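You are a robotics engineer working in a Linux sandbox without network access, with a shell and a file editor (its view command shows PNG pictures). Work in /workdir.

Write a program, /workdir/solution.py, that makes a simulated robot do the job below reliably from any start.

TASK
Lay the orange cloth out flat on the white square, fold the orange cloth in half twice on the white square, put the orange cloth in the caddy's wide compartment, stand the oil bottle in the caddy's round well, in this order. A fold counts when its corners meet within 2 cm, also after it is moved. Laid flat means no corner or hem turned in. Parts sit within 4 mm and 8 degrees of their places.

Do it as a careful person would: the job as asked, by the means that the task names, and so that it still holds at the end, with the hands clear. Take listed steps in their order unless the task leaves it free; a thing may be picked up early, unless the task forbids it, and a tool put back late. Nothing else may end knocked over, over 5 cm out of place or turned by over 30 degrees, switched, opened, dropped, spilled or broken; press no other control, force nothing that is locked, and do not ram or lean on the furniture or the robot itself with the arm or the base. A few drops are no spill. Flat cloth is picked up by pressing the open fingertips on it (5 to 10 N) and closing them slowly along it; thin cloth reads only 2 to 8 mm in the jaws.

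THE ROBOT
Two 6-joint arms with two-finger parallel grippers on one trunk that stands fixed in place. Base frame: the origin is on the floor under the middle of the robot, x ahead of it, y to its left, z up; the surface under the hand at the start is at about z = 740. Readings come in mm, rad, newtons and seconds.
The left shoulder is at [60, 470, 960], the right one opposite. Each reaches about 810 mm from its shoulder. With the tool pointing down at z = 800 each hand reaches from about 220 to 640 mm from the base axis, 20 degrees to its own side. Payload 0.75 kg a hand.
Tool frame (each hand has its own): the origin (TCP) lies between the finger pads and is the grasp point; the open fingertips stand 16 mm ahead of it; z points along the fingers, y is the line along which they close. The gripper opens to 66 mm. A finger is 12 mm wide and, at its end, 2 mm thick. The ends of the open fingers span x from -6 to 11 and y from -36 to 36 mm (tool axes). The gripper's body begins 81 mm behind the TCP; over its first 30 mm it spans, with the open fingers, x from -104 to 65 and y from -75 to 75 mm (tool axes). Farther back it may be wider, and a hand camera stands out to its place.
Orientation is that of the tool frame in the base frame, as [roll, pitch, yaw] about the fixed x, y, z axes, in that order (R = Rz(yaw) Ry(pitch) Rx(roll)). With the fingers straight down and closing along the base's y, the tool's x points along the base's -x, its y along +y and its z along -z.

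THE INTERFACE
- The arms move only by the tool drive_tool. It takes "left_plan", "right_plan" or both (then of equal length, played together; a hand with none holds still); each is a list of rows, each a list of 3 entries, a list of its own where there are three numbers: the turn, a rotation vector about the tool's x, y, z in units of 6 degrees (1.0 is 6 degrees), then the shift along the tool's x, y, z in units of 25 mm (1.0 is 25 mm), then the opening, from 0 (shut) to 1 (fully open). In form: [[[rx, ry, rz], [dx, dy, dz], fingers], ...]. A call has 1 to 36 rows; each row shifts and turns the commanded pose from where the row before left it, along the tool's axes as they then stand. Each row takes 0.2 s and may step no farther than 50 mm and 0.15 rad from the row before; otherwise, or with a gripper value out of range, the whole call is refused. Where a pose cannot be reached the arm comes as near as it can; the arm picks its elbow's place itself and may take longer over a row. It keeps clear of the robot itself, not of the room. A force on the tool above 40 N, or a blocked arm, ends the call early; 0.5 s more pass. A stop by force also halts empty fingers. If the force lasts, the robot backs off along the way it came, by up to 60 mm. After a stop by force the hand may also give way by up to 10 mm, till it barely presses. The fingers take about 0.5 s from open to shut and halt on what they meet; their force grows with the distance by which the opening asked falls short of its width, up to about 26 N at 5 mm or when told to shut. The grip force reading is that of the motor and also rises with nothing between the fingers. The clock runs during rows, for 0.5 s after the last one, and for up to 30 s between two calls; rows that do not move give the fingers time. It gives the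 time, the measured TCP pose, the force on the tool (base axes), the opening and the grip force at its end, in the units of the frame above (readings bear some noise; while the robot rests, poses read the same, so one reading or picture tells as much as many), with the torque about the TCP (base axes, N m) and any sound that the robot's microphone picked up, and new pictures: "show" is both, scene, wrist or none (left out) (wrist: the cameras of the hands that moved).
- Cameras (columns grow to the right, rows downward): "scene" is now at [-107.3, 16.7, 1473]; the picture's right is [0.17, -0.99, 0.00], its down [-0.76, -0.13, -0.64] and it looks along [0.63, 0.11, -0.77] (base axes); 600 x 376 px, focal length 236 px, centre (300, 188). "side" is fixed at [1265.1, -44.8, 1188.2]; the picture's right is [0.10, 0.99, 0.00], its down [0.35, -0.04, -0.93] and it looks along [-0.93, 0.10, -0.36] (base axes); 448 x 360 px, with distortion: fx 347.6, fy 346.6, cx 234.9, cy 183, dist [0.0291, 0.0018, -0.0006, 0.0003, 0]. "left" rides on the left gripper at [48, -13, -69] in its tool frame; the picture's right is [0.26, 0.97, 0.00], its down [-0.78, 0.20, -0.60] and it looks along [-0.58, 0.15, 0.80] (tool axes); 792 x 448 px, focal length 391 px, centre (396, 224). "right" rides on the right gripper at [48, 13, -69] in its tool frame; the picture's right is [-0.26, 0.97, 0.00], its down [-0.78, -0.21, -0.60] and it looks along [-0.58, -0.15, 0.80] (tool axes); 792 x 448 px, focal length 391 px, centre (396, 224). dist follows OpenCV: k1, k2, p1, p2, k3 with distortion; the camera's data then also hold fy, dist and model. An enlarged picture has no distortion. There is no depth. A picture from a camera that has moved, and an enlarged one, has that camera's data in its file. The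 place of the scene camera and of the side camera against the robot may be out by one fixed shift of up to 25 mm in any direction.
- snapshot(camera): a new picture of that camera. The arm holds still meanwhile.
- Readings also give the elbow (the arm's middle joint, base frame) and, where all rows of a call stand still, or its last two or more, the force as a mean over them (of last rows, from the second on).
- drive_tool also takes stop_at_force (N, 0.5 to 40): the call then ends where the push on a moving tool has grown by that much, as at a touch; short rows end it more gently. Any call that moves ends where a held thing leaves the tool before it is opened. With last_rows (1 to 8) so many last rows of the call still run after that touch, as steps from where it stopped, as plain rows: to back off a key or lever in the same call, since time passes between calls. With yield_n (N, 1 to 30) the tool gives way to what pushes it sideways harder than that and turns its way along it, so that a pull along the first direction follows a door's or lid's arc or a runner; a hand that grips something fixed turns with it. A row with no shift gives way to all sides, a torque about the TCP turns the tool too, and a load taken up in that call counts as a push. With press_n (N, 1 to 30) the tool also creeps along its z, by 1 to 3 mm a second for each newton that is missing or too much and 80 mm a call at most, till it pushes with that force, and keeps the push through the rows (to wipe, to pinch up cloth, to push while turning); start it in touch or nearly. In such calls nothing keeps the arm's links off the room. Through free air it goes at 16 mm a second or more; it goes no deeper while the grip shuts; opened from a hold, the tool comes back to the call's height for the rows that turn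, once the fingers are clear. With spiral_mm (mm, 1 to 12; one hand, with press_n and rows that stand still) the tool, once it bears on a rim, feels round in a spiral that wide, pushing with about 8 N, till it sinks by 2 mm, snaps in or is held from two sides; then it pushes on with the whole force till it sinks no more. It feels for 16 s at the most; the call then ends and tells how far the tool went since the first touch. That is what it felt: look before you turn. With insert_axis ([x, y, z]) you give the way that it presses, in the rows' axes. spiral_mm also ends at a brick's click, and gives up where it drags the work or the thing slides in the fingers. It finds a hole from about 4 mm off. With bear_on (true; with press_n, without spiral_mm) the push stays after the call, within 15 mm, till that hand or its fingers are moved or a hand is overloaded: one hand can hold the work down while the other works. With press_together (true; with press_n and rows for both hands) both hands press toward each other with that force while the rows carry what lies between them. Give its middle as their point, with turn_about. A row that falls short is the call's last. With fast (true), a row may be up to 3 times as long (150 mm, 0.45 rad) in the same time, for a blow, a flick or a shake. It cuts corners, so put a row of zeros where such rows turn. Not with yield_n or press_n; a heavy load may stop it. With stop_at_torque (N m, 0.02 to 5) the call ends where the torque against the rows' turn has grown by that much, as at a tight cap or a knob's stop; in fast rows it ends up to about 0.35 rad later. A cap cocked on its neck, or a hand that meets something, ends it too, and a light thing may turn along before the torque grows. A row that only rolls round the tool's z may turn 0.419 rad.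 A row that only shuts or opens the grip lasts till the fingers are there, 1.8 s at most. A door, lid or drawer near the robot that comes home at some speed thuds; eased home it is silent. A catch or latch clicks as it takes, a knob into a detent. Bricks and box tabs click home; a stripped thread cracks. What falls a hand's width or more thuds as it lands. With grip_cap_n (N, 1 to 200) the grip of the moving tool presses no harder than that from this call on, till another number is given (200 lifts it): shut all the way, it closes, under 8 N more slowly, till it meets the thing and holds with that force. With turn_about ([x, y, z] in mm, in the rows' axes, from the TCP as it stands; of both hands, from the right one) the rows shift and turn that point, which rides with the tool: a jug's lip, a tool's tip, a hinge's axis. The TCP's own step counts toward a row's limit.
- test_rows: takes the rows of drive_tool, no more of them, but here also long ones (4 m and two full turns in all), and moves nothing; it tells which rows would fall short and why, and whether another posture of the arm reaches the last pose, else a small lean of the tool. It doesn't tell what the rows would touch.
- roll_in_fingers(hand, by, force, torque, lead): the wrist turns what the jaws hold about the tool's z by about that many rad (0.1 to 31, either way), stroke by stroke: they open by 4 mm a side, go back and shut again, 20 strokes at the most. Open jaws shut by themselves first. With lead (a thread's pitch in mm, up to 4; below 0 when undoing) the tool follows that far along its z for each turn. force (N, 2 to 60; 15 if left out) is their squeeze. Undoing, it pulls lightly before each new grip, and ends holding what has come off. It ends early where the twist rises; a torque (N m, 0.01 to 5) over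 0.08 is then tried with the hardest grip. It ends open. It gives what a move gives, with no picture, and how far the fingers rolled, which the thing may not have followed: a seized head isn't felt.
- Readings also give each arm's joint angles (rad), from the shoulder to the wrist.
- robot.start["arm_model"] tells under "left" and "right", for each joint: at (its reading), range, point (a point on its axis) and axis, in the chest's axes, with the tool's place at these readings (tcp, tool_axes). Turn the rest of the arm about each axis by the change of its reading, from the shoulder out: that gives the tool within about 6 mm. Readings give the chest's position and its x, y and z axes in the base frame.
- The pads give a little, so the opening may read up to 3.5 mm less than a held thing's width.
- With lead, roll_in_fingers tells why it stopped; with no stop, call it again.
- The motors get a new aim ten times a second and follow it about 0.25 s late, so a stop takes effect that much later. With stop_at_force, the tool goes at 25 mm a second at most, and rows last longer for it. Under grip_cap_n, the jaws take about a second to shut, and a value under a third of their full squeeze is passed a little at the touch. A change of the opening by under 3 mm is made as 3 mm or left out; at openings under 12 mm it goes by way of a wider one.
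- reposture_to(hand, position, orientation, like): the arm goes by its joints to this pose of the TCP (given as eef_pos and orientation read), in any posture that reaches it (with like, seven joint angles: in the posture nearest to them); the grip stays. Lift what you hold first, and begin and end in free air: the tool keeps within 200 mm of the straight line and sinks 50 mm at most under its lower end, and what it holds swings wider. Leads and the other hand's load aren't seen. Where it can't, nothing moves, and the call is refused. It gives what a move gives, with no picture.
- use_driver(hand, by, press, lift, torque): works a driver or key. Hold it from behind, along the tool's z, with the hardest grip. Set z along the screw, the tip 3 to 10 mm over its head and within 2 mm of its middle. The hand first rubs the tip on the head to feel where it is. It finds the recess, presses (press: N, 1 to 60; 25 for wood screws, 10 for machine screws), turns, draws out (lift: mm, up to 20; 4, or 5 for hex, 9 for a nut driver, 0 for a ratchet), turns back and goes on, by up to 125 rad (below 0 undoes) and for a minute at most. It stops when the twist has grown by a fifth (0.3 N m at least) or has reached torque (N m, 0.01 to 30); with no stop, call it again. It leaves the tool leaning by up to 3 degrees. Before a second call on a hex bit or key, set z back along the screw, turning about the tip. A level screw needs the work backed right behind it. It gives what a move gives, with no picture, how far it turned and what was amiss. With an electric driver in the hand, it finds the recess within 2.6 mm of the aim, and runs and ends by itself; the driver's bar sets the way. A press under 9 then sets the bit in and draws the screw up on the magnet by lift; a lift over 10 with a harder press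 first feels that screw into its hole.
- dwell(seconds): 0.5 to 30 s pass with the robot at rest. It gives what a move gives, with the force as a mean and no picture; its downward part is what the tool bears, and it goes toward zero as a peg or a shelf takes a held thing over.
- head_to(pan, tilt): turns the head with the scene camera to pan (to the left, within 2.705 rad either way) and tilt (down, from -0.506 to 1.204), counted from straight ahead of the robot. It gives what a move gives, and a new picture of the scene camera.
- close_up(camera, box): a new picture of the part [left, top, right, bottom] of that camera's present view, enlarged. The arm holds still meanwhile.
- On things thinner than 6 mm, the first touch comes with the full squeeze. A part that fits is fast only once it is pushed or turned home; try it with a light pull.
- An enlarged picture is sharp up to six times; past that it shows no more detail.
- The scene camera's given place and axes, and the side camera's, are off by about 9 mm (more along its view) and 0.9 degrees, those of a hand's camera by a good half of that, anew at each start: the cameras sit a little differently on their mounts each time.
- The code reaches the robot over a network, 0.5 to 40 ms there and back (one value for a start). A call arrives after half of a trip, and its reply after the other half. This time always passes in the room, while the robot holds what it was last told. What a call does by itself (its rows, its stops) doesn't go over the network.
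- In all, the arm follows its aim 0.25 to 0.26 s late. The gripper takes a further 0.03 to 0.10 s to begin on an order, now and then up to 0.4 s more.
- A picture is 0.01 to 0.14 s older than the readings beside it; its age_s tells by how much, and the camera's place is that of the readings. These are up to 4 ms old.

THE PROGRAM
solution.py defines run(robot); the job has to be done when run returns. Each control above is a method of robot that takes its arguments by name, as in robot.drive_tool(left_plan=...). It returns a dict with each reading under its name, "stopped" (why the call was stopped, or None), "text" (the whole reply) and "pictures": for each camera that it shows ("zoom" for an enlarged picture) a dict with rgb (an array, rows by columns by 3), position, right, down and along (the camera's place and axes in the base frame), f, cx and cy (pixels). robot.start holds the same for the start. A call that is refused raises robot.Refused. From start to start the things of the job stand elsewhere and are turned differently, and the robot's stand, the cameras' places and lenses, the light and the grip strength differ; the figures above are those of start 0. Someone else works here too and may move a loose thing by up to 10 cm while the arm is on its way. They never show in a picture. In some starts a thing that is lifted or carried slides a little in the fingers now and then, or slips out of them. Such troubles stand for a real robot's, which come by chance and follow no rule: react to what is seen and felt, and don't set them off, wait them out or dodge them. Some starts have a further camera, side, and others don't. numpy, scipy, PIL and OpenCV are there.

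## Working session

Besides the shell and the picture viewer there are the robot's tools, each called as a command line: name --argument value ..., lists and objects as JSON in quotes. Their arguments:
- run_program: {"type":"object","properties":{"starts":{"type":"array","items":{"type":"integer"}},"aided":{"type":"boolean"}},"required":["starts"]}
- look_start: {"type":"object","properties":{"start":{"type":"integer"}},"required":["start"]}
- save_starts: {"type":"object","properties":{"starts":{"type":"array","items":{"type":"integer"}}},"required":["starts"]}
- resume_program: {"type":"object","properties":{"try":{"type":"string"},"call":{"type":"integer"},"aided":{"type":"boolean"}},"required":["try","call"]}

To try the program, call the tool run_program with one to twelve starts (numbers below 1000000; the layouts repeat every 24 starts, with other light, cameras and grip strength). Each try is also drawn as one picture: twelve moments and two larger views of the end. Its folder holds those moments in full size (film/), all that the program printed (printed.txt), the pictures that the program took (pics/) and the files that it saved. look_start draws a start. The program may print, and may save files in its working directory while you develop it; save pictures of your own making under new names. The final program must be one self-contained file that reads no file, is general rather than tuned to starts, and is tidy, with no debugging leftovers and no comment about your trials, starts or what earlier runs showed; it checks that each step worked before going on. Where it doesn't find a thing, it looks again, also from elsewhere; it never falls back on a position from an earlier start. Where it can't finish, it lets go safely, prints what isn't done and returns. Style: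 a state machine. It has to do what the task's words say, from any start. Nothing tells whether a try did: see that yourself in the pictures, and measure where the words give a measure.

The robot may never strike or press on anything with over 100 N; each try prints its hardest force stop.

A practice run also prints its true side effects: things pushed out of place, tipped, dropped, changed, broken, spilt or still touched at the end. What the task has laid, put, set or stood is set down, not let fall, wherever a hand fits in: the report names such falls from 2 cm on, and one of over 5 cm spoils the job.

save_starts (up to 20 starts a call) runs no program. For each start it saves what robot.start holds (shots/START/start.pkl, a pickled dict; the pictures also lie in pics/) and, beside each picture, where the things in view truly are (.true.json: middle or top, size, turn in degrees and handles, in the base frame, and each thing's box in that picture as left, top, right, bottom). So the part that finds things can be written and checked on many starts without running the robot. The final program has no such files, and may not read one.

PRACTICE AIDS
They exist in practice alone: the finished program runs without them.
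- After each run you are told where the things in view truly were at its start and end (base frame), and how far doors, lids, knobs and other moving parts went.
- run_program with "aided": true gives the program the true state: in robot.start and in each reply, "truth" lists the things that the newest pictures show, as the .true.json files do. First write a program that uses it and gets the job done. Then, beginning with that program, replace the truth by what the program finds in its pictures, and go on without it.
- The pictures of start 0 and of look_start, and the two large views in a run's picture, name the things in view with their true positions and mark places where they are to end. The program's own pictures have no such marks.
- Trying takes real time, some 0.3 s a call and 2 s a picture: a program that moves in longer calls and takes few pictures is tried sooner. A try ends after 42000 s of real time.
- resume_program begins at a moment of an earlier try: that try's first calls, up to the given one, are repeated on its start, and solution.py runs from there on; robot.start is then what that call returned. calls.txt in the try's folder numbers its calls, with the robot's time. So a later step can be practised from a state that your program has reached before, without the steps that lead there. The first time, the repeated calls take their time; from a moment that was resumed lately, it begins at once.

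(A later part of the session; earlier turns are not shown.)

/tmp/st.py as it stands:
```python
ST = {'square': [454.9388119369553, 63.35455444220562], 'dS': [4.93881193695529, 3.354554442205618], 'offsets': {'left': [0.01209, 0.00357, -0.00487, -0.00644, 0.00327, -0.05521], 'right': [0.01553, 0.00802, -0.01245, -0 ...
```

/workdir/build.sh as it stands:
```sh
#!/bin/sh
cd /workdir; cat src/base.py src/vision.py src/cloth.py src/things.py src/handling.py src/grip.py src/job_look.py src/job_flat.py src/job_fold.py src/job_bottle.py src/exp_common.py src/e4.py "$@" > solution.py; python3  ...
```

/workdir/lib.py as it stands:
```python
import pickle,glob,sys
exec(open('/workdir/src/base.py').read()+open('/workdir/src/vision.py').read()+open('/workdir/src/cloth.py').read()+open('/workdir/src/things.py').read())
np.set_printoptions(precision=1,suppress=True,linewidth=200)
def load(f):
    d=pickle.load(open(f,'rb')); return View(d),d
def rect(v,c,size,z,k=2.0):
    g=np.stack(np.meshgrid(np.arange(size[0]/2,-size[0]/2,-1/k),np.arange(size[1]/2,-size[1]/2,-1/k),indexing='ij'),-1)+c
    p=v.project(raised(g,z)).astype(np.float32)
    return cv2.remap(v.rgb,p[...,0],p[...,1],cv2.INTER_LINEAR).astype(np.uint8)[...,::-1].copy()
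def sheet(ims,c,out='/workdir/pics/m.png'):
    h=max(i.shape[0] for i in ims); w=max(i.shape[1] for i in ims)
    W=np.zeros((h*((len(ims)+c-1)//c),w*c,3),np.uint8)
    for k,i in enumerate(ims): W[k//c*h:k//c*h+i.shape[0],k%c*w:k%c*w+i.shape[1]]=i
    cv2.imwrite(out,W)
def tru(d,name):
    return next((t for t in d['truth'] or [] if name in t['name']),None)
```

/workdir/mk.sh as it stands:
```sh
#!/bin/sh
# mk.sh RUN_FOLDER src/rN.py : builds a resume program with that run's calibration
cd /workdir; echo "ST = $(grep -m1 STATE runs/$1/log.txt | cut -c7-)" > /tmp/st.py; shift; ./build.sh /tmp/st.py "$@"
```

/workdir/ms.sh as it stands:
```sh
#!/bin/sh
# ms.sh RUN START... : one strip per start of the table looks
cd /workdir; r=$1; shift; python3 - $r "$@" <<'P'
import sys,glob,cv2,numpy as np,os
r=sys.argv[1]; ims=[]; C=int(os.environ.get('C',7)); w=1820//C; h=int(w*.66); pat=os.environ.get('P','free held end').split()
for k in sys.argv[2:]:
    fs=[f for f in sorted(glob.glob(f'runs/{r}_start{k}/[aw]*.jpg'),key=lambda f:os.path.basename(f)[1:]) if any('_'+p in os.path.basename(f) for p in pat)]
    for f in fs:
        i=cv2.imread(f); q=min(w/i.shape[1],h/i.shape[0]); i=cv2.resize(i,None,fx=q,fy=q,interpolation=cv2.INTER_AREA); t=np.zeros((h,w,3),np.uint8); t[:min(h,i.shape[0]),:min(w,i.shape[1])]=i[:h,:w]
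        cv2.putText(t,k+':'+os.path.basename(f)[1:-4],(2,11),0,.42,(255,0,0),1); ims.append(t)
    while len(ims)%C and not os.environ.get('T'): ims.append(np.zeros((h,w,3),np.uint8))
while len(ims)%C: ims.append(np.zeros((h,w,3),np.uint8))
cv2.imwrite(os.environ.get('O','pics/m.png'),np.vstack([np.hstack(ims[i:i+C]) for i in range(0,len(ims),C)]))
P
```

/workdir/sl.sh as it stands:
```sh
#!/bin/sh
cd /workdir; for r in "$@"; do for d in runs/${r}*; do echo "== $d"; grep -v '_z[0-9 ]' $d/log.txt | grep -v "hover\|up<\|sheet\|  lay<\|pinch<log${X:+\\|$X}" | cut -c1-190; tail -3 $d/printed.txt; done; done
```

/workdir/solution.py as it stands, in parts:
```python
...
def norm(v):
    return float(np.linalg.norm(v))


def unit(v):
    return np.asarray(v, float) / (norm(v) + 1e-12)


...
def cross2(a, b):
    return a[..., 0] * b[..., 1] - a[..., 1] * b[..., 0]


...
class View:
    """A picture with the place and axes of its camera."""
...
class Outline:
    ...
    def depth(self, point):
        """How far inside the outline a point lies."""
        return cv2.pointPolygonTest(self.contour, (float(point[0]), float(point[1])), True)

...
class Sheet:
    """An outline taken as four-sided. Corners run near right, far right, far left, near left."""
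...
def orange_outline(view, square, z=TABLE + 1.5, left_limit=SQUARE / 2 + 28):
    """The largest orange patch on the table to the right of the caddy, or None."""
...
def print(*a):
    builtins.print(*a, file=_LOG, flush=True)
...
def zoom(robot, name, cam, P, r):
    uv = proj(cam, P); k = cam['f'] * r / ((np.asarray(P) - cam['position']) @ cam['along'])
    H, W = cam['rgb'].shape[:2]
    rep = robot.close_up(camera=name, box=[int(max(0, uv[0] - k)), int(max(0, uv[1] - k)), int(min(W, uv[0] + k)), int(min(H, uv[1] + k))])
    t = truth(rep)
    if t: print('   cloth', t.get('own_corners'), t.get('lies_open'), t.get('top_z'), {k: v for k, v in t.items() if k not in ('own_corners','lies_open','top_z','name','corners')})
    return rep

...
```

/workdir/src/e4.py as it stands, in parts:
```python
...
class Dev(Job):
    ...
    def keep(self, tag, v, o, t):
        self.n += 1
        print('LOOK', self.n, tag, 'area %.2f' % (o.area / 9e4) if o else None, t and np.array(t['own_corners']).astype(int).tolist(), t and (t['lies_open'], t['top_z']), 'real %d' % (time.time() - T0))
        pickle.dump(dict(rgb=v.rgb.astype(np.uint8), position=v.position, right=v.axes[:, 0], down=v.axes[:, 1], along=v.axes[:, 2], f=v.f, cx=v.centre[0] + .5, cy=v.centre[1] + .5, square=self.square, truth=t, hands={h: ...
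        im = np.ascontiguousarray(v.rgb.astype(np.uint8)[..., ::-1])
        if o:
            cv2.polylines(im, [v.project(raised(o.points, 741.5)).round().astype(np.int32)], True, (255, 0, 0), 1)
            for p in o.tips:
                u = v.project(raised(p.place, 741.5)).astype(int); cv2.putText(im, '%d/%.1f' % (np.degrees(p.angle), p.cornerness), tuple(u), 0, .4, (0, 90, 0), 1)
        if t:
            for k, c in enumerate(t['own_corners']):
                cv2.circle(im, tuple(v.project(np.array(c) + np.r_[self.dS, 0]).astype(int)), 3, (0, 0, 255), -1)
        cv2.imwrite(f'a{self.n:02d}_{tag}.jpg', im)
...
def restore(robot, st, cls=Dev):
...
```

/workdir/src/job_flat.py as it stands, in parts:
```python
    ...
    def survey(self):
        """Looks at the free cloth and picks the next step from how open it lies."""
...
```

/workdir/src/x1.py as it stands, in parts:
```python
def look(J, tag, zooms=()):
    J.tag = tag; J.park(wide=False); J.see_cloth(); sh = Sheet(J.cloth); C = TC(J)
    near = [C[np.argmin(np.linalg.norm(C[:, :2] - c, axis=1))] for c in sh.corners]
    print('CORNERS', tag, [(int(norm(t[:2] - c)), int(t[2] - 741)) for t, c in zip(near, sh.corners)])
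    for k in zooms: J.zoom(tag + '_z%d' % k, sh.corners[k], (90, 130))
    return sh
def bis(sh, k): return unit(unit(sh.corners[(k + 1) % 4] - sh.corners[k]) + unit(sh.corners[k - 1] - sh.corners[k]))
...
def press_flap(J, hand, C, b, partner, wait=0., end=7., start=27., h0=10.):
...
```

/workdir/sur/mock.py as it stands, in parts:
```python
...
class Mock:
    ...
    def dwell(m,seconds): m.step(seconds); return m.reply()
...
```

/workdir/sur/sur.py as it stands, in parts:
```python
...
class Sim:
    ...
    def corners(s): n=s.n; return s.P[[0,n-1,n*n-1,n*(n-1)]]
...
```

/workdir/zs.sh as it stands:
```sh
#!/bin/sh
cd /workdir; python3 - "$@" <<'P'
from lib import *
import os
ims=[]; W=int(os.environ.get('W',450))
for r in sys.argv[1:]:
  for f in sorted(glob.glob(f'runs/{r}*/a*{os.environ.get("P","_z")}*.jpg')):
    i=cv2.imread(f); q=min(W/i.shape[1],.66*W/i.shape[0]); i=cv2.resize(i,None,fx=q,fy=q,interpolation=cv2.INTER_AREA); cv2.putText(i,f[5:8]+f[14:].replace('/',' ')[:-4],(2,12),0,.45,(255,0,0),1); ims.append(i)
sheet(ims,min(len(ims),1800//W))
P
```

resume_program --try "018_start0" --call 65 --aided true

```text
start 0: the program ran to its end; ended at 146 s after 45 calls; force stops 0; side effects: none; picture: runs/026_start0/film.png
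truly, at the start (base frame, mm): orange cloth middle [434.0, -340.0, 761.0], its own corners [[487.0, -353.0, 741.0], [456.0, -250.0, 741.0], [454.0, -362.0, 773.0], [384.0, -446.0, 742.0]], 22% lying open; white square top [450.0, 60.0, 740.0], turned -90.0 degrees; caddy's wide compartment top [425.0, 390.0, 746.0], turned -90.0 degrees; brown oil bottle middle [402.0, 564.0, 797.0], turned -81.0 degrees; wooden care caddy middle [450.0, 390.0, 760.0], turned -90.0 degrees
truly, at the end (base frame, mm): orange cloth middle [440.0, 47.0, 741.0], its own corners [[591.0, -104.0, 746.0], [594.0, 189.0, 749.0], [285.0, 195.0, 743.0], [281.0, -92.0, 752.0]], 99% lying open; white square top [450.0, 60.0, 740.0], turned -90.0 degrees; caddy's wide compartment top [425.0, 390.0, 746.0], turned -90.0 degrees; brown oil bottle middle [402.0, 564.0, 797.0], turned -81.0 degrees; wooden care caddy middle [450.0, 390.0, 760.0], turned -90.0 degrees
```

```bash
cd /workdir && ./sl.sh 026 && P="_z" W=450 ./zs.sh 026
```

```text
== runs/026_start0
LOOK 1 before area 1.01 [[591, -104, 746], [595, 189, 749], [288, 191, 745], [290, -82, 749]] (0.98, 750.0) real 9
CORNERS before [(13, 8), (2, 5), (9, 8), (0, 4)]
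  press_flap<<module>      t=106.2 | r [306.7 -72.3 766.7] lag[ 0.  -1.2  1.2] F[0 1 3] w0.0
  press_flap<<module>      t=109.9 | r [294.5 -83.  744.5] lag[ 0.9 -1.7 -1. ] F[ 6 10 -6] w0.0
  press_on<press_flap      t=111.2 | r [292.7 -84.1 742. ] lag[ 1.3 -0.8  1.5] F[ 4  4 15] w0.0
  press_flap<<module>      t=112.3 | r [292.7 -83.5 789.4] lag[ 1.4 -0.1 -1.1] F[ 1  0 -6] w0.0
  press_flap<<module>      t=116.4 | l [310.1 176.6 767. ] lag[-1.4  0.9  1.5] F[ 2 -2  4] w0.0
  press_flap<<module>      t=120.1 | l [300.9 187.3 745.8] lag[0.  0.2 0.3] F[ 7 -8 -6] w0.0
  press_on<press_flap      t=121.2 | l [298.4 189.5 741.7] lag[-0.4  0.3  1.2] F[-1  3 12] w0.0
  press_flap<<module>      t=122.3 | l [298.4 189.4 789.7] lag[-0.4  0.2 -0.8] F[ 0  0 -7] w0.0
LOOK 6 after area 1.01 [[591, -104, 746], [595, 189, 749], [285, 195, 743], [285, -87, 752]] (0.98, 752.0) real 128
CORNERS after [(7, 11), (2, 5), (9, 8), (2, 2)]
  press_flap<<module>      t=131.3 | r [307.2 -72.9 766.1] lag[ 1.  -0.9  0.6] F[1 1 4] w0.0
  press_flap<<module>      t=135.0 | r [291.4 -85.5 743.6] lag[ 0.5 -1.6 -1.9] F[ 7 10  0] w0.0
  press_on<press_flap      t=136.1 | r [290.3 -87.  741.9] lag[ 1.6 -1.   1.4] F[ 3  2 15] w0.0
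  press_flap<<module>      t=141.8 | r [288.7 -86.8 788.6] lag[-0.  -0.9 -1.9] F[ 1  1 -6] w0.0
LOOK 10 after2 area 1.02 [[591, -104, 746], [594, 189, 749], [285, 195, 743], [281, -92, 752]] (0.99, 752.0) real 241
CORNERS after2 [(3, 11), (2, 5), (9, 8), (3, 2)]
```

View /workdir/pics/m.png

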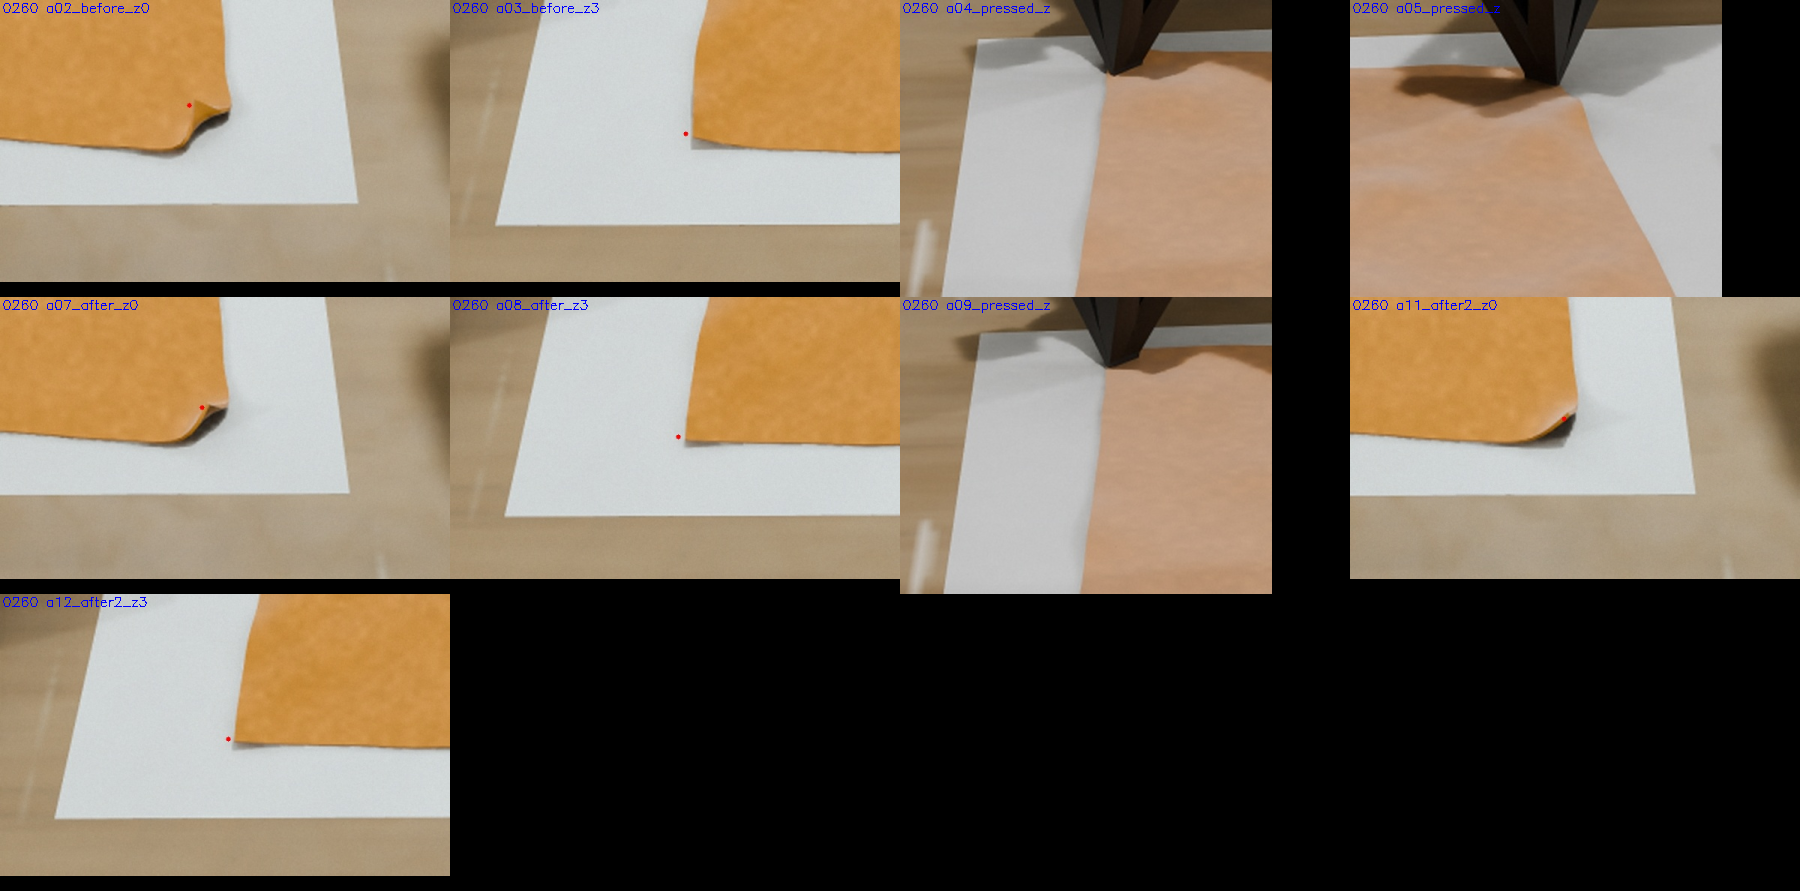

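```bash
cd /workdir; ./sl.sh 025 | grep -v "^  let\|hang" | cut -c1-200; P="" W=450 ./zs.sh 025
```

```text
== runs/025_start0
LOOK 1 flat area 1.01 [[591, -104, 746], [595, 189, 749], [288, 191, 745], [290, -82, 749]] (0.98, 750.0) real 667
  PINCH [('l', [450.0, 186.0], 'yaw 1.58 tilt -0.00 askew 0.00 op 38', 140), ('r', [443.0, -83.0], 'yaw 1.54 tilt 0.00 askew 0.00 op 38', 130)]
  press_on<shut_on         t=108.9 | l [449.1 188.4 741.2] lag[ 0.5 -0.5  0.7] F[ 6 -3 13] w36.3 | r [442.9 -80.9 741.5] lag[ 0.1 -0.8  1. ] F[ 6  4 12] w36.1
  shut_on<pinch            t=116.8 | l [447.8 188.3 741.3] lag[-0.8 -0.7  1. ] F[ 0 -1 12] w4.4 | r [441.2 -80.  741.7] lag[-1.6  0.1  1.1] F[-6 -8 12] w2.7
   hand->corners {'left': [318, 134, 139, 305], 'right': [142, 307, 303, 129]}
  put_down<lay             t=122.8 | l [347.5 179.5 747.3] lag[ 2.5 -0.6 -0.4] F[ 7 -6 -4] w2.3 | r [345.8 -89.5 746. ] lag[ 0.8  0.6 -1.8] F[ 7  9 -3] w2.7
TARGET [345.8 -89.5] CALL 15
  fan2<<module>            t=132.3 | l [464.2  61.8 780.5] lag[-0.1  0.2  0.5] F[-13  13   2] w2.3
  fan2<<module>            t=134.5 | l [433.9 -37.1 769.2] lag[-2.4  1.4 -5.8] F[ 10 -13  -4] w2.3
  fan2<<module>            t=136.6 | l [346.7 -90.3 754.2] lag[ 0.9 -0.8  2.2] F[-7 15  4] w2.3
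  STOP drive_tool stopped in row 4 (left hand): the force on the tool passed its limit at 40 N (the readings are from after the stop) (hand on the other arm); the commanded pose is now the m
  step_aside<fan2          CUT t=139.9 | l [321.6 -76.  842.3] lag[0. 0. 0.] F[-4  9 -2] w16.3
LOOK 6 check_quarter area 0.17 [[482, -113, 745], [471, -107, 745], [482, -97, 754], [465, -100, 741]] (0.26, 756.0) real 935
   SPREAD check_quarter [10, 12, 17, 18, 21, 21]
CALL 29
  STOP drive_tool stopped in row 3 (left hand): the force on the tool passed its limit at 40 N (the readings are from after the stop); the commanded pose is now the measured one []
  step_aside<carry         CUT t=141.1 | l [317.7 -75.1 844.4] lag[0. 0. 0.] F[ 3 -7  2] w16.3
LOOK 8 pre area 0.16 [[482, -113, 745], [471, -107, 745], [482, -97, 754], [465, -100, 741]] (0.26, 756.0) real 940
  PINCH [('l', [399.0, 26.0], 'yaw 0.11 tilt 0.00 askew 0.00 op 40', 158)]
  press_on<shut_on         t=146.0 | l [402.8  24.6 747.2] lag[ 1.8 -1.5  5.1] F[ 1 -2  2] w38.4
  shut_on<pinch            t=147.9 | l [403.7  11.  750.6] lag[0.6 4.4 0.7] F[-7 10  4] w4.2
  carry<<module>           t=150.4 | l [436.3 198.  821.6] lag[ 3.6 -2.8  6.6] F[11 -8 -4] w4.2
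  carry<<module>           t=152.4 | l [429.2 347.8 819.3] lag[ 1.  -3.   4.3] F[10 -4 -3] w4.2
  carry<<module>           t=154.1 | l [427.1 441.7 758.8] lag[ 1.8 -4.   0.8] F[2 0 4] w4.2
LOOK 12 stowed None [[501, 298, 769], [491, 309, 754], [502, 319, 761], [491, 297, 748]] (0.27, 769.0) real 1011
   SPREAD pre [13, 16, 21, 22, 23, 27]
```

View /workdir/pics/m.png

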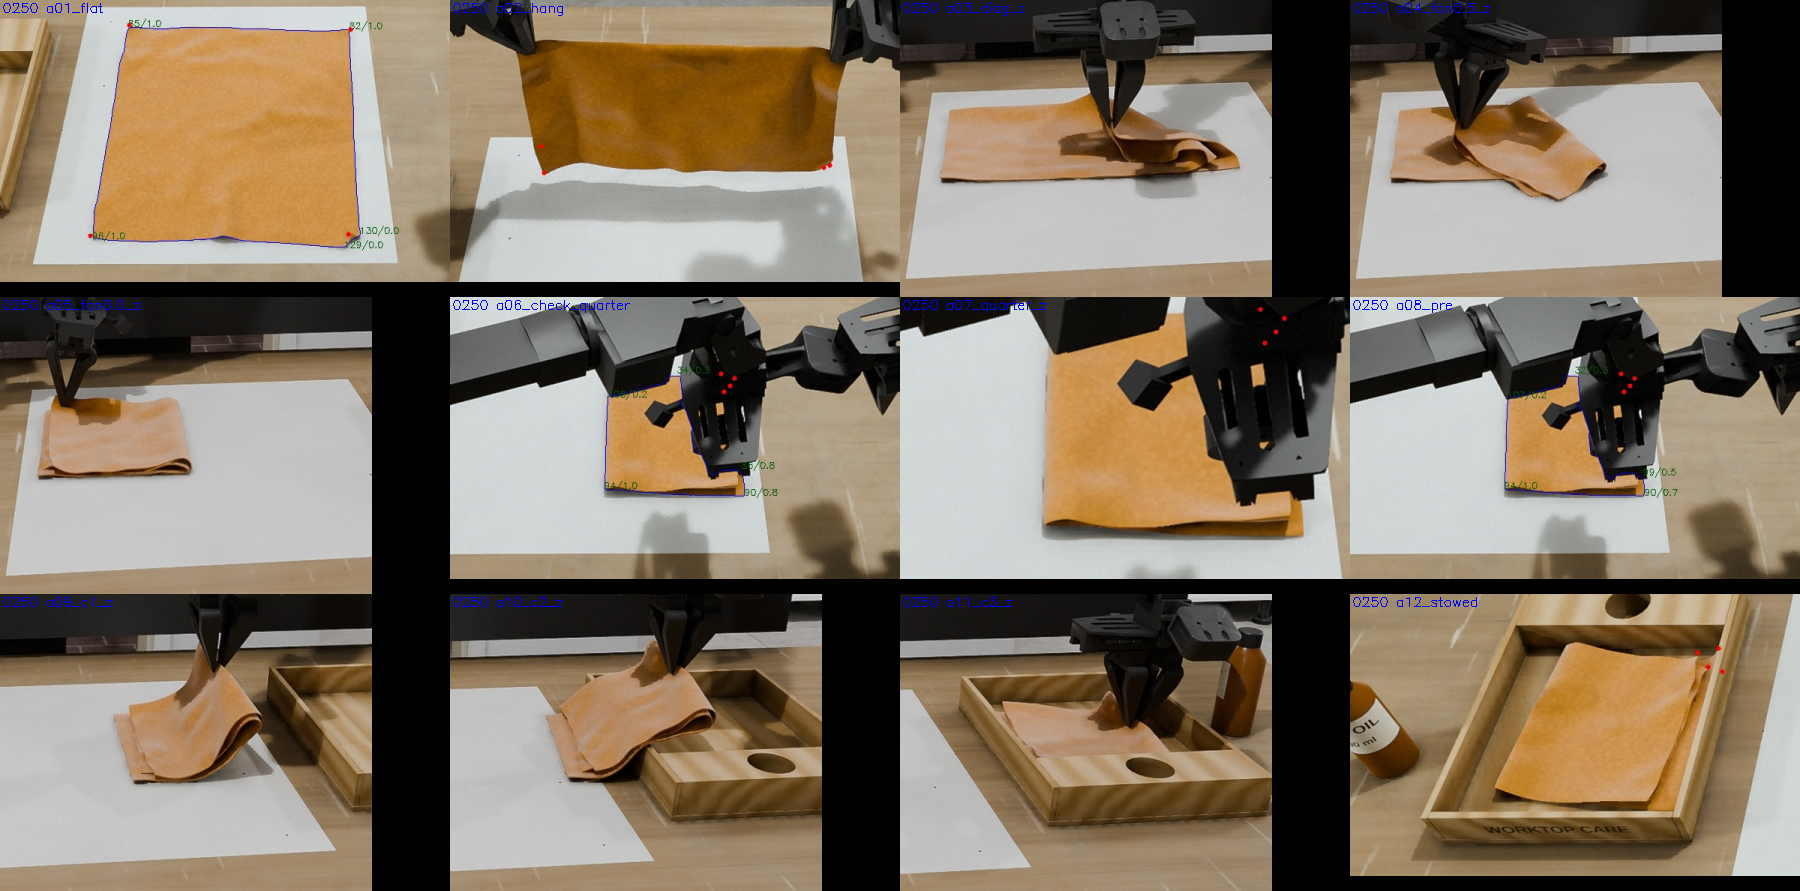

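```bash
cd /workdir && ls runs | tr '\n' ' ' | tail -c 600; echo; for k in $(ls runs | grep ^018 | sed 's/018_start//' | sort -n); do echo -n "$k: "; grep '^##' runs/018_start$k/log.txt | awk '{printf "%s@%d ", $2, $3}' | sed 's/take_//g'; echo; done; C=10 T=1 P="take_tail take_apex survey" ./ms.sh 018 0 2 3 5 8 10
```

```text
art8 013_start0 013_start10 013_start11 013_start13 013_start2 013_start21 014_start0 014_start10 014_start11 014_start12 014_start13 014_start15 014_start17 014_start2 014_start21 014_start4 014_start5 014_start8 015_start0 015_start1 015_start10 015_start11 015_start13 015_start15 015_start18 015_start2 015_start20 015_start4 015_start5 015_start8 016_start2 017_start2 018_start0 018_start1 018_start10 018_start11 018_start13 018_start15 018_start18 018_start2 018_start20 018_start4 018_start5 018_start8 019_start0 020_start0 021_start0 022_start0 023_start0 024_start0 025_start0 026_start0 
0: find_square@1 survey@15 tip@19 tail@36 tip@39 tail@56 apex@73 lay_open@84 survey@96 fold_once@100 check_half@123 fold_twice@127 check_quarter@164 survey@167 tip@167 tail@186 tip@189 tail@206 apex@231 lay_open@241 survey@253 fold_once@257 
1: find_square@1 survey@16 tip@20 tail@38 tip@40 tail@57 apex@78 lay_open@86 survey@96 hem@100 lay_open@106 survey@122 hem@125 lay_open@132 survey@149 tip@153 tail@171 tip@173 tail@190 apex@206 tip@209 tail@228 tip@230 tail@247 apex@263 
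2: find_square@1 survey@15 tip@19 tail@36 apex@57 tip@61 tail@80 apex@96 lay_open@104 survey@115 hem@119 lay_open@129 survey@134 hem@136 lay_open@146 survey@158 tug@160 survey@167 fold_once@169 check_half@192 fold_twice@196 check_quarter@237 corners@241 stow_cloth@252 check_stowed@261 bottle@264 
4: find_square@1 survey@16 tip@19 tail@37 tip@40 tail@57 apex@74 lay_open@89 survey@101 hem@105 lay_open@115 survey@125 hem@127 lay_open@133 survey@144 hem@146 lay_open@151 survey@167 tug@169 survey@175 fold_once@176 check_half@200 fold_twice@203 check_quarter@228 survey@232 tip@232 tail@256 tip@259 
5: find_square@1 survey@17 tip@20 tip@36 tip@52 tail@69 tip@72 tail@93 tip@95 tail@112 apex@128 lay_open@136 survey@151 tip@154 
8: find_square@1 survey@15 tip@19 tail@37 tip@40 tail@57 apex@74 lay_open@83 survey@94 tug@98 survey@103 fold_once@105 check_half@125 fold_twice@128 check_quarter@163 corners@167 stow_cloth@178 check_stowed@188 bottle@191 carry_bottle@201 insert_bottle@209 leave_bottle@215 check_bottle@218 
10: find_square@1 survey@14 tip@18 tail@36 tip@38 tail@56 survey@73 hem@75 survey@90 hem@93 survey@107 tip@111 tip@128 tip@146 tip@163 tip@181 tip@199 tip@217 tip@234 tip@252 
11: find_square@1 survey@15 tip@18 tail@36 tip@38 tail@54 tip@57 tail@73 tip@75 tail@91 tip@93 tail@110 tip@112 tail@128 apex@145 lay_open@153 survey@165 hem@168 lay_open@174 survey@193 tug@195 survey@202 fold_once@204 check_half@230 fold_twice@233 check_quarter@262 corners@267 
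13: find_square@1 survey@15 tip@19 tail@36 tip@38 tail@55 tip@57 tail@74 tip@76 tail@93 tip@95 tail@113 tip@121 tip@135 tail@153 apex@174 lay_open@182 survey@193 tug@197 survey@203 tug@205 survey@210 fold_once@212 check_half@234 fold_twice@237 check_quarter@269 
15: find_square@1 survey@15 tip@19 tail@37 apex@54 lay_open@67 survey@79 hem@83 lay_open@89 survey@104 hem@105 lay_open@111 survey@121 hem@122 lay_open@128 survey@143 hem@144 lay_open@150 survey@161 hem@163 lay_open@168 survey@183 tip@185 tail@202 apex@228 lay_open@235 survey@246 fold_once@250 
18: find_square@1 survey@15 tip@18 tail@36 tip@38 tail@55 apex@72 tip@76 tail@96 apex@113 lay_open@124 survey@139 tug@144 survey@151 fold_once@153 check_half@176 fold_twice@179 check_quarter@205 corners@209 stow_cloth@215 check_stowed@230 bottle@233 carry_bottle@242 insert_bottle@250 leave_bottle@256 check_bottle@259 
20: find_square@1 survey@15 tip@19 tail@42 tail@61 apex@82 tip@87 tail@105 tip@107 tail@124 apex@145 tip@150 tail@169 apex@190 tip@197 tip@213 tail@233 apex@249 lay_open@259 
```

View /workdir/pics/m.png

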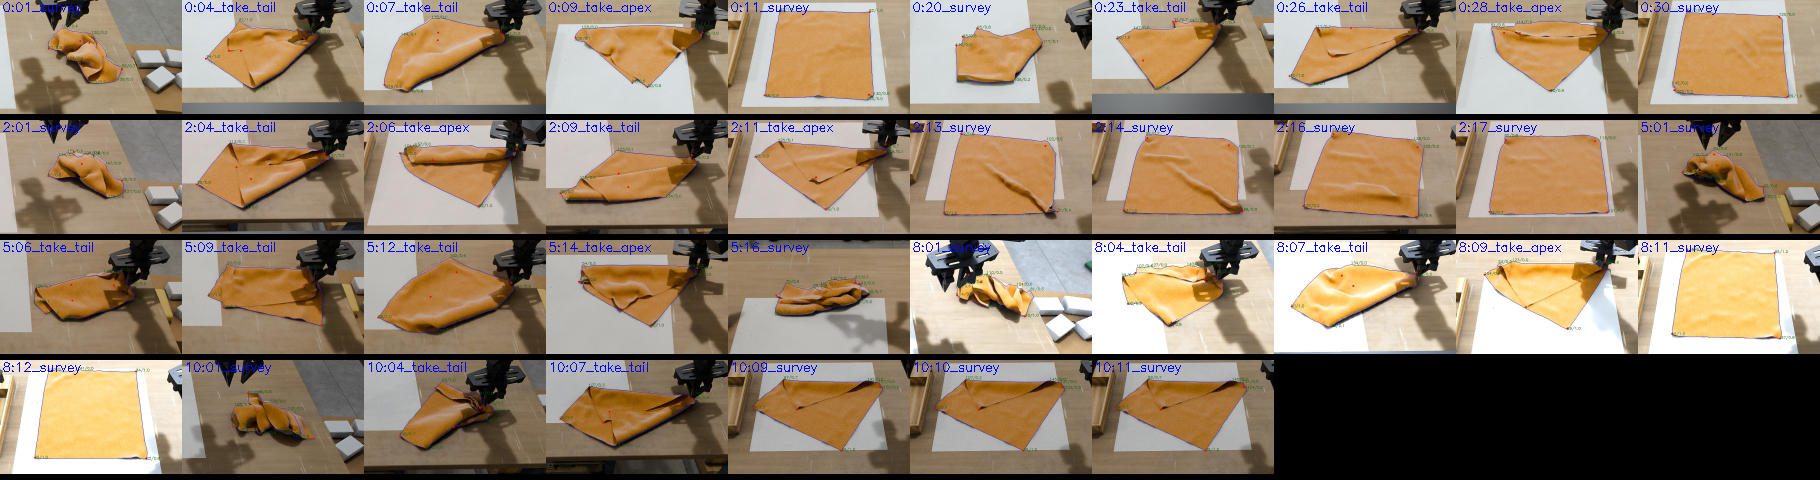

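```bash
cd /workdir && cat > src/r22.py <<'E'
def run(robot):
    J = restore(robot, ST); sh = look(J, 'before', ())
    press_flap(J, 'right', sh.corners[0], bis(sh, 0), None, wait=25., end=5.)
    sh = look(J, 'after', (0,))
    J.arms.last = J.robot.dwell(seconds=10.)
    sh = look(J, 'after2', (0,))
E
./mk.sh 018_start0 src/x1.py src/r22.py && echo ok
```

```text
ok
```

resume_program --try "018_start0" --call 65 --aided true

```text
start 0: the program ran to its end; ended at 153 s after 23 calls; force stops 0; side effects: none; picture: runs/027_start0/film.png
truly, at the start (base frame, mm): orange cloth middle [434.0, -340.0, 761.0], its own corners [[487.0, -353.0, 741.0], [456.0, -250.0, 741.0], [454.0, -362.0, 773.0], [384.0, -446.0, 742.0]], 22% lying open; white square top [450.0, 60.0, 740.0], turned -90.0 degrees; caddy's wide compartment top [425.0, 390.0, 746.0], turned -90.0 degrees; brown oil bottle middle [402.0, 564.0, 797.0], turned -81.0 degrees; wooden care caddy middle [450.0, 390.0, 760.0], turned -90.0 degrees
truly, at the end (base frame, mm): orange cloth middle [440.0, 47.0, 741.0], its own corners [[591.0, -104.0, 746.0], [595.0, 189.0, 749.0], [288.0, 192.0, 745.0], [281.0, -91.0, 752.0]], 98% lying open; white square top [450.0, 60.0, 740.0], turned -90.0 degrees; caddy's wide compartment top [425.0, 390.0, 746.0], turned -90.0 degrees; brown oil bottle middle [402.0, 564.0, 797.0], turned -81.0 degrees; wooden care caddy middle [450.0, 390.0, 760.0], turned -90.0 degrees
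```

```bash
cd /workdir && ./sl.sh 027 && P="_z" W=450 ./zs.sh 027
```

```text
== runs/027_start0
LOOK 1 before area 1.01 [[591, -104, 746], [595, 189, 749], [288, 191, 745], [290, -82, 749]] (0.98, 750.0) real 4
CORNERS before [(13, 8), (2, 5), (9, 8), (0, 4)]
  press_flap<<module>      t=106.1 | r [307.4 -72.5 766.8] lag[ 0.7 -1.4  1.3] F[0 2 3] w0.0
  press_flap<<module>      t=109.8 | r [292.2 -83.4 744.6] lag[ 0.9 -1.1 -0.9] F[ 6 10 -7] w0.0
  press_on<press_flap      t=111.0 | r [290.6 -85.1 742. ] lag[ 1.5 -0.7  1.5] F[ 1  1 14] w0.0
  press_flap<<module>      t=137.7 | r [290.8 -84.6 789.9] lag[ 1.7 -0.2 -0.6] F[ 1  0 -7] w0.0
LOOK 3 after area 1.01 [[591, -104, 746], [595, 189, 749], [288, 192, 745], [281, -91, 752]] (0.98, 752.0) real 151
CORNERS after [(3, 11), (2, 5), (8, 8), (1, 4)]
LOOK 5 after2 area 1.01 [[591, -104, 746], [595, 189, 749], [288, 192, 745], [281, -91, 752]] (0.98, 752.0) real 167
CORNERS after2 [(3, 11), (2, 5), (8, 8), (1, 4)]
```

View /workdir/pics/m.png

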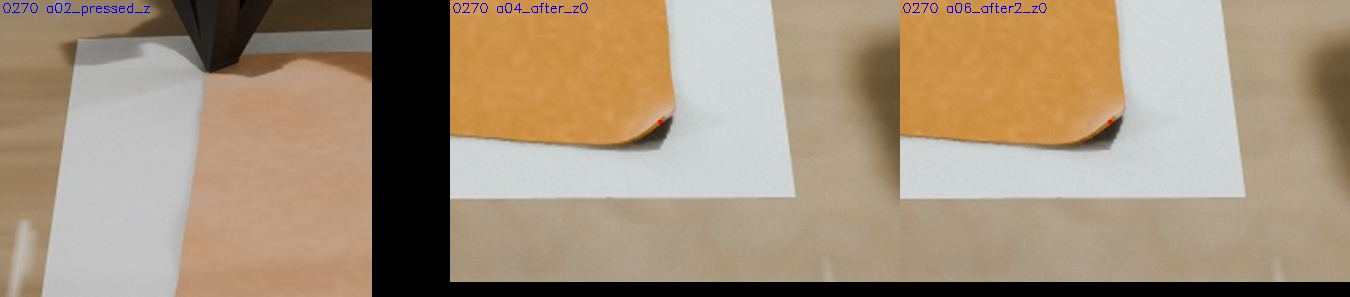

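```bash
cd /workdir; grep sheet runs/027_start0/log.txt; python3 - <<'P'
from lib import *
ims=[]
for k in (1,2,4,11,15,18):
    for f in sorted(glob.glob(f'runs/018_start{k}/a*survey.jpg'))[1:]:
        d=pickle.load(open(f.replace('/a','/v').replace('.jpg','.pkl'),'rb'))
        if d['truth'] and d['truth']['lies_open']<.6: continue
        i=cv2.imread(f); q=min(360/i.shape[1],240/i.shape[0]); i=cv2.resize(i,None,fx=q,fy=q,interpolation=cv2.INTER_AREA); cv2.putText(i,f[14:-4],(2,12),0,.45,(255,0,0),1); ims.append(i)
sheet(ims,5)
P
```

```text
   sheet sides [310.7 297.8 314.2 284.6] fill 0.998 gaps [8.1 0.4 5.6 3. ] wav [0.9 4.2 0.9 5.5] yaw -0.02 mid [ -9.  -12.2]
   sheet sides [311.1 296.8 315.4 287. ] fill 0.999 gaps [3.8 0.  5.4 3.5] wav [0.9 4.2 1.1 3.7] yaw -0.01 mid [ -9.4 -12.5]
   sheet sides [311.  297.  315.5 286.8] fill 0.999 gaps [3.8 0.  5.6 3.5] wav [0.9 4.2 1.  3.8] yaw -0.01 mid [ -9.4 -12.5]
```

View /workdir/pics/m.png

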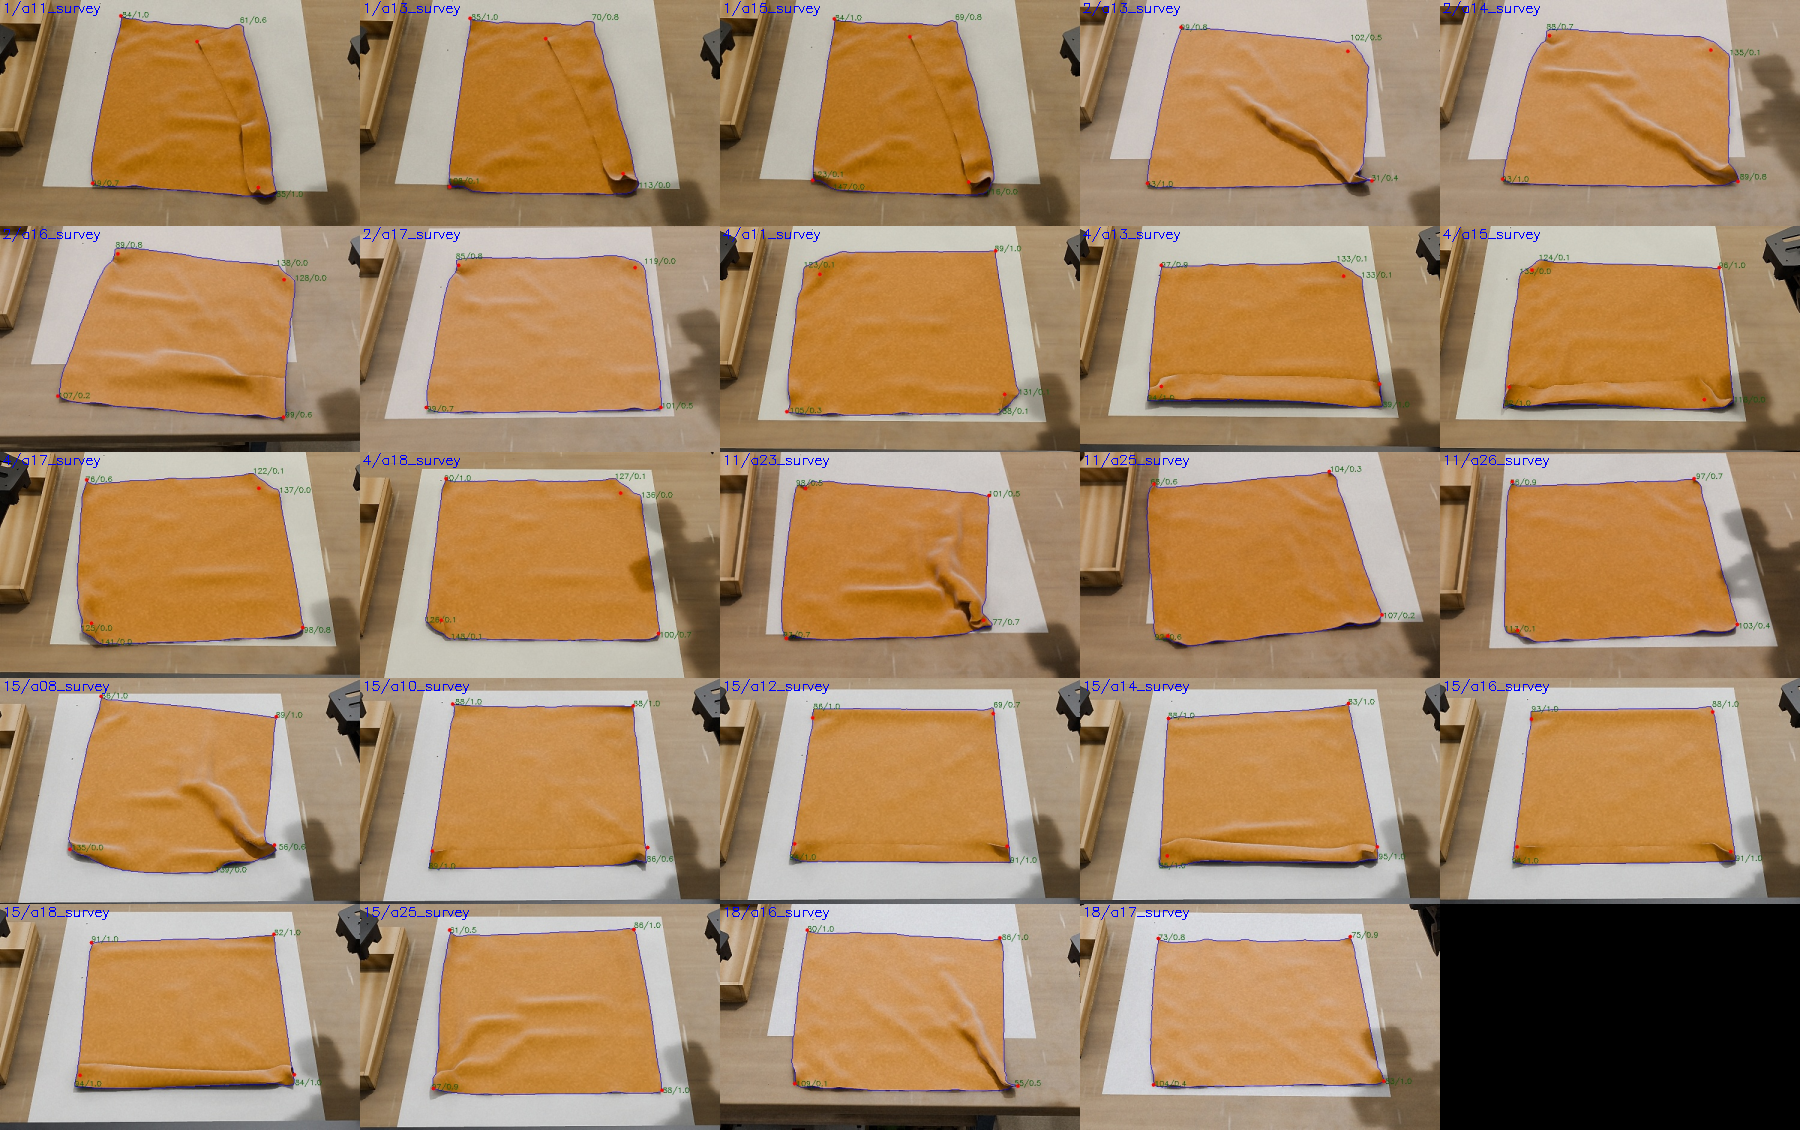

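```bash
cd /workdir; cat lib.py; cat > an28.py <<'P'
from lib import *
import solution as S
rows=[]
def local(o,sh):
    out=[]
    n=len(o.points)
    for c in sh.corners:
        i=int(np.argmin(np.linalg.norm(o.points-c,axis=1))); L=[]
        for way in (1,-1):
            part=o.points[(i+way*np.arange(15,45))%n]; d=np.linalg.svd(part-part.mean(0))[2][0]; L.append((part.mean(0),d))
        (p,a),(q,b)=L; m=p+a*S.cross2(q-p,b)/S.cross2(a,b); out.append((m,max(0,-o.depth(m))))
    return out
for f in sorted(glob.glob('runs/01[5789]*/v*.pkl')+glob.glob('runs/02*/v*.pkl')):
    if '_z' in f or 'hang' in f or 'corner' in f: continue
    d=pickle.load(open(f,'rb')); t=d['truth']
    if not t or t['lies_open']<.93: continue
    o=S.orange_outline(S.View(d),d['square'])
    if o is None or o.area<.9*9e4: continue
    sh=S.Sheet(o); C=np.array(t['own_corners'])+np.r_[d.get('dS',np.zeros(2)),0]
    for k,(m,g) in enumerate(local(o,sh)):
        c=C[np.argmin(np.linalg.norm(C[:,:2]-m,axis=1))]; b=S.unit(sh.middle-m)
        rows.append(((c[:2]-m)@b,c[2]-741,g,sh.gaps[k],k))
R=np.array(rows); print(len(R))
import matplotlib; matplotlib.use('Agg'); import matplotlib.pyplot as plt
fig,ax=plt.subplots(1,2,figsize=(14,6))
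for a,j in zip(ax,(2,3)):
    for mk,ks in (('o',(0,3)),('^',(1,2))):
        s=np.isin(R[:,4],ks); a.scatter(R[s,0],R[s,j],c=R[s,1],marker=mk,vmin=0,vmax=16,cmap='jet')
    a.grid(); a.set_xlim(-8,45); a.set_ylim(-1,28)
plt.tight_layout(); plt.savefig('pics/m.png',dpi=80)
P
python3 an28.py; rm -f log.txt
```

```text
import pickle,glob,sys
exec(open('/workdir/src/base.py').read()+open('/workdir/src/vision.py').read()+open('/workdir/src/cloth.py').read()+open('/workdir/src/things.py').read())
np.set_printoptions(precision=1,suppress=True,linewidth=200)
def load(f):
    d=pickle.load(open(f,'rb')); return View(d),d
def rect(v,c,size,z,k=2.0):
    g=np.stack(np.meshgrid(np.arange(size[0]/2,-size[0]/2,-1/k),np.arange(size[1]/2,-size[1]/2,-1/k),indexing='ij'),-1)+c
    p=v.project(raised(g,z)).astype(np.float32)
    return cv2.remap(v.rgb,p[...,0],p[...,1],cv2.INTER_LINEAR).astype(np.uint8)[...,::-1].copy()
def sheet(ims,c,out='/workdir/pics/m.png'):
    h=max(i.shape[0] for i in ims); w=max(i.shape[1] for i in ims)
    W=np.zeros((h*((len(ims)+c-1)//c),w*c,3),np.uint8)
    for k,i in enumerate(ims): W[k//c*h:k//c*h+i.shape[0],k%c*w:k%c*w+i.shape[1]]=i
    cv2.imwrite(out,W)
def tru(d,name):
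    return next((t for t in d['truth'] or [] if name in t['name']),None)
184Traceback (most recent call last):
  File "/workdir/an28.py", line 24, in <module>
    import matplotlib; matplotlib.use('Agg'); import matplotlib.pyplot as plt
    ^^^^^^^^^^^^^^^^^
ModuleNotFoundError: No module named 'matplotlib'
```

```bash
cd /workdir && sed -i '/^import matplotlib/,$d' an28.py && cat >> an28.py <<'P'
for lo,hi in ((-20,2),(2,4),(4,6),(6,9),(9,12),(12,16),(16,22),(22,30),(30,99)):
    for nm,ks in (('near',(0,3)),('far',(1,2))):
        s=(R[:,0]>=lo)&(R[:,0]<hi)&np.isin(R[:,4],ks)
        if s.any(): print(lo,hi,nm,s.sum(),'z',np.percentile(R[s,1],[0,50,100]),'local',np.percentile(R[s,2],[0,50,90,100]),'global',np.percentile(R[s,3],[0,50,90,100]))
P
python3 an28.py; rm -f log.txt
```

```text
184
-20 2 near 23 z [ 0.  2. 18.] local [0.  2.6 3.5 5.3] global [ 0.   2.6 10.3 12.2]
-20 2 far 59 z [ 0.  5. 14.] local [0.  0.  2.  5.8] global [ 0.   3.5 10.  22.2]
2 4 near 14 z [ 0.  4. 13.] local [3.2 5.3 6.8 7.6] global [ 2.5  7.3  9.9 17.2]
2 4 far 8 z [ 0.  8. 12.] local [0.  1.4 2.8 3.9] global [ 0.5  3.5  9.8 11.9]
4 6 near 17 z [ 0.  4. 14.] local [5.4 6.5 7.7 9.1] global [ 2.9  3.5 10.1 29. ]
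4 6 far 7 z [ 8.  9. 11.] local [0.7 2.3 3.4 4.1] global [0.8 3.6 6.  6.5]
6 9 near 12 z [ 0.  11.5 13. ] local [ 7.1  8.4  8.8 10.2] global [ 3.8 10.1 12.1 12.9]
6 9 far 4 z [10. 11. 18.] local [0.4 2.6 4.  4.6] global [3.  4.7 7.  7.9]
9 12 near 8 z [ 0.  11.5 15. ] local [ 0.  11.  11.7 12.1] global [ 0.  10.6 13.8 13.9]
9 12 far 4 z [10.  10.5 12. ] local [1.9 4.3 5.8 6.1] global [5.2 6.  7.3 7.8]
12 16 near 3 z [11. 12. 12.] local [13.4 15.1 15.7 15.8] global [ 0.   2.3 14.3 17.2]
12 16 far 1 z [8. 8. 8.] local [7.3 7.3 7.3 7.3] global [7.5 7.5 7.5 7.5]
16 22 near 10 z [ 0.  8. 11.] local [ 1.4 13.2 14.  16.6] global [ 2.7  8.1 16.2 18.1]
16 22 far 1 z [2. 2. 2.] local [5.8 5.8 5.8 5.8] global [9.9 9.9 9.9 9.9]
22 30 near 3 z [ 0.  0. 11.] local [13.9 14.8 15.  15. ] global [15.  16.5 20.6 21.6]
30 99 near 2 z [ 7.  10.5 14. ] local [18.4 19.7 20.8 21. ] global [19. 19. 19. 19.]
30 99 far 8 z [0. 0. 7.] local [12.7 19.2 31.5 32.1] global [10.8 18.9 25.8 28.6]
```

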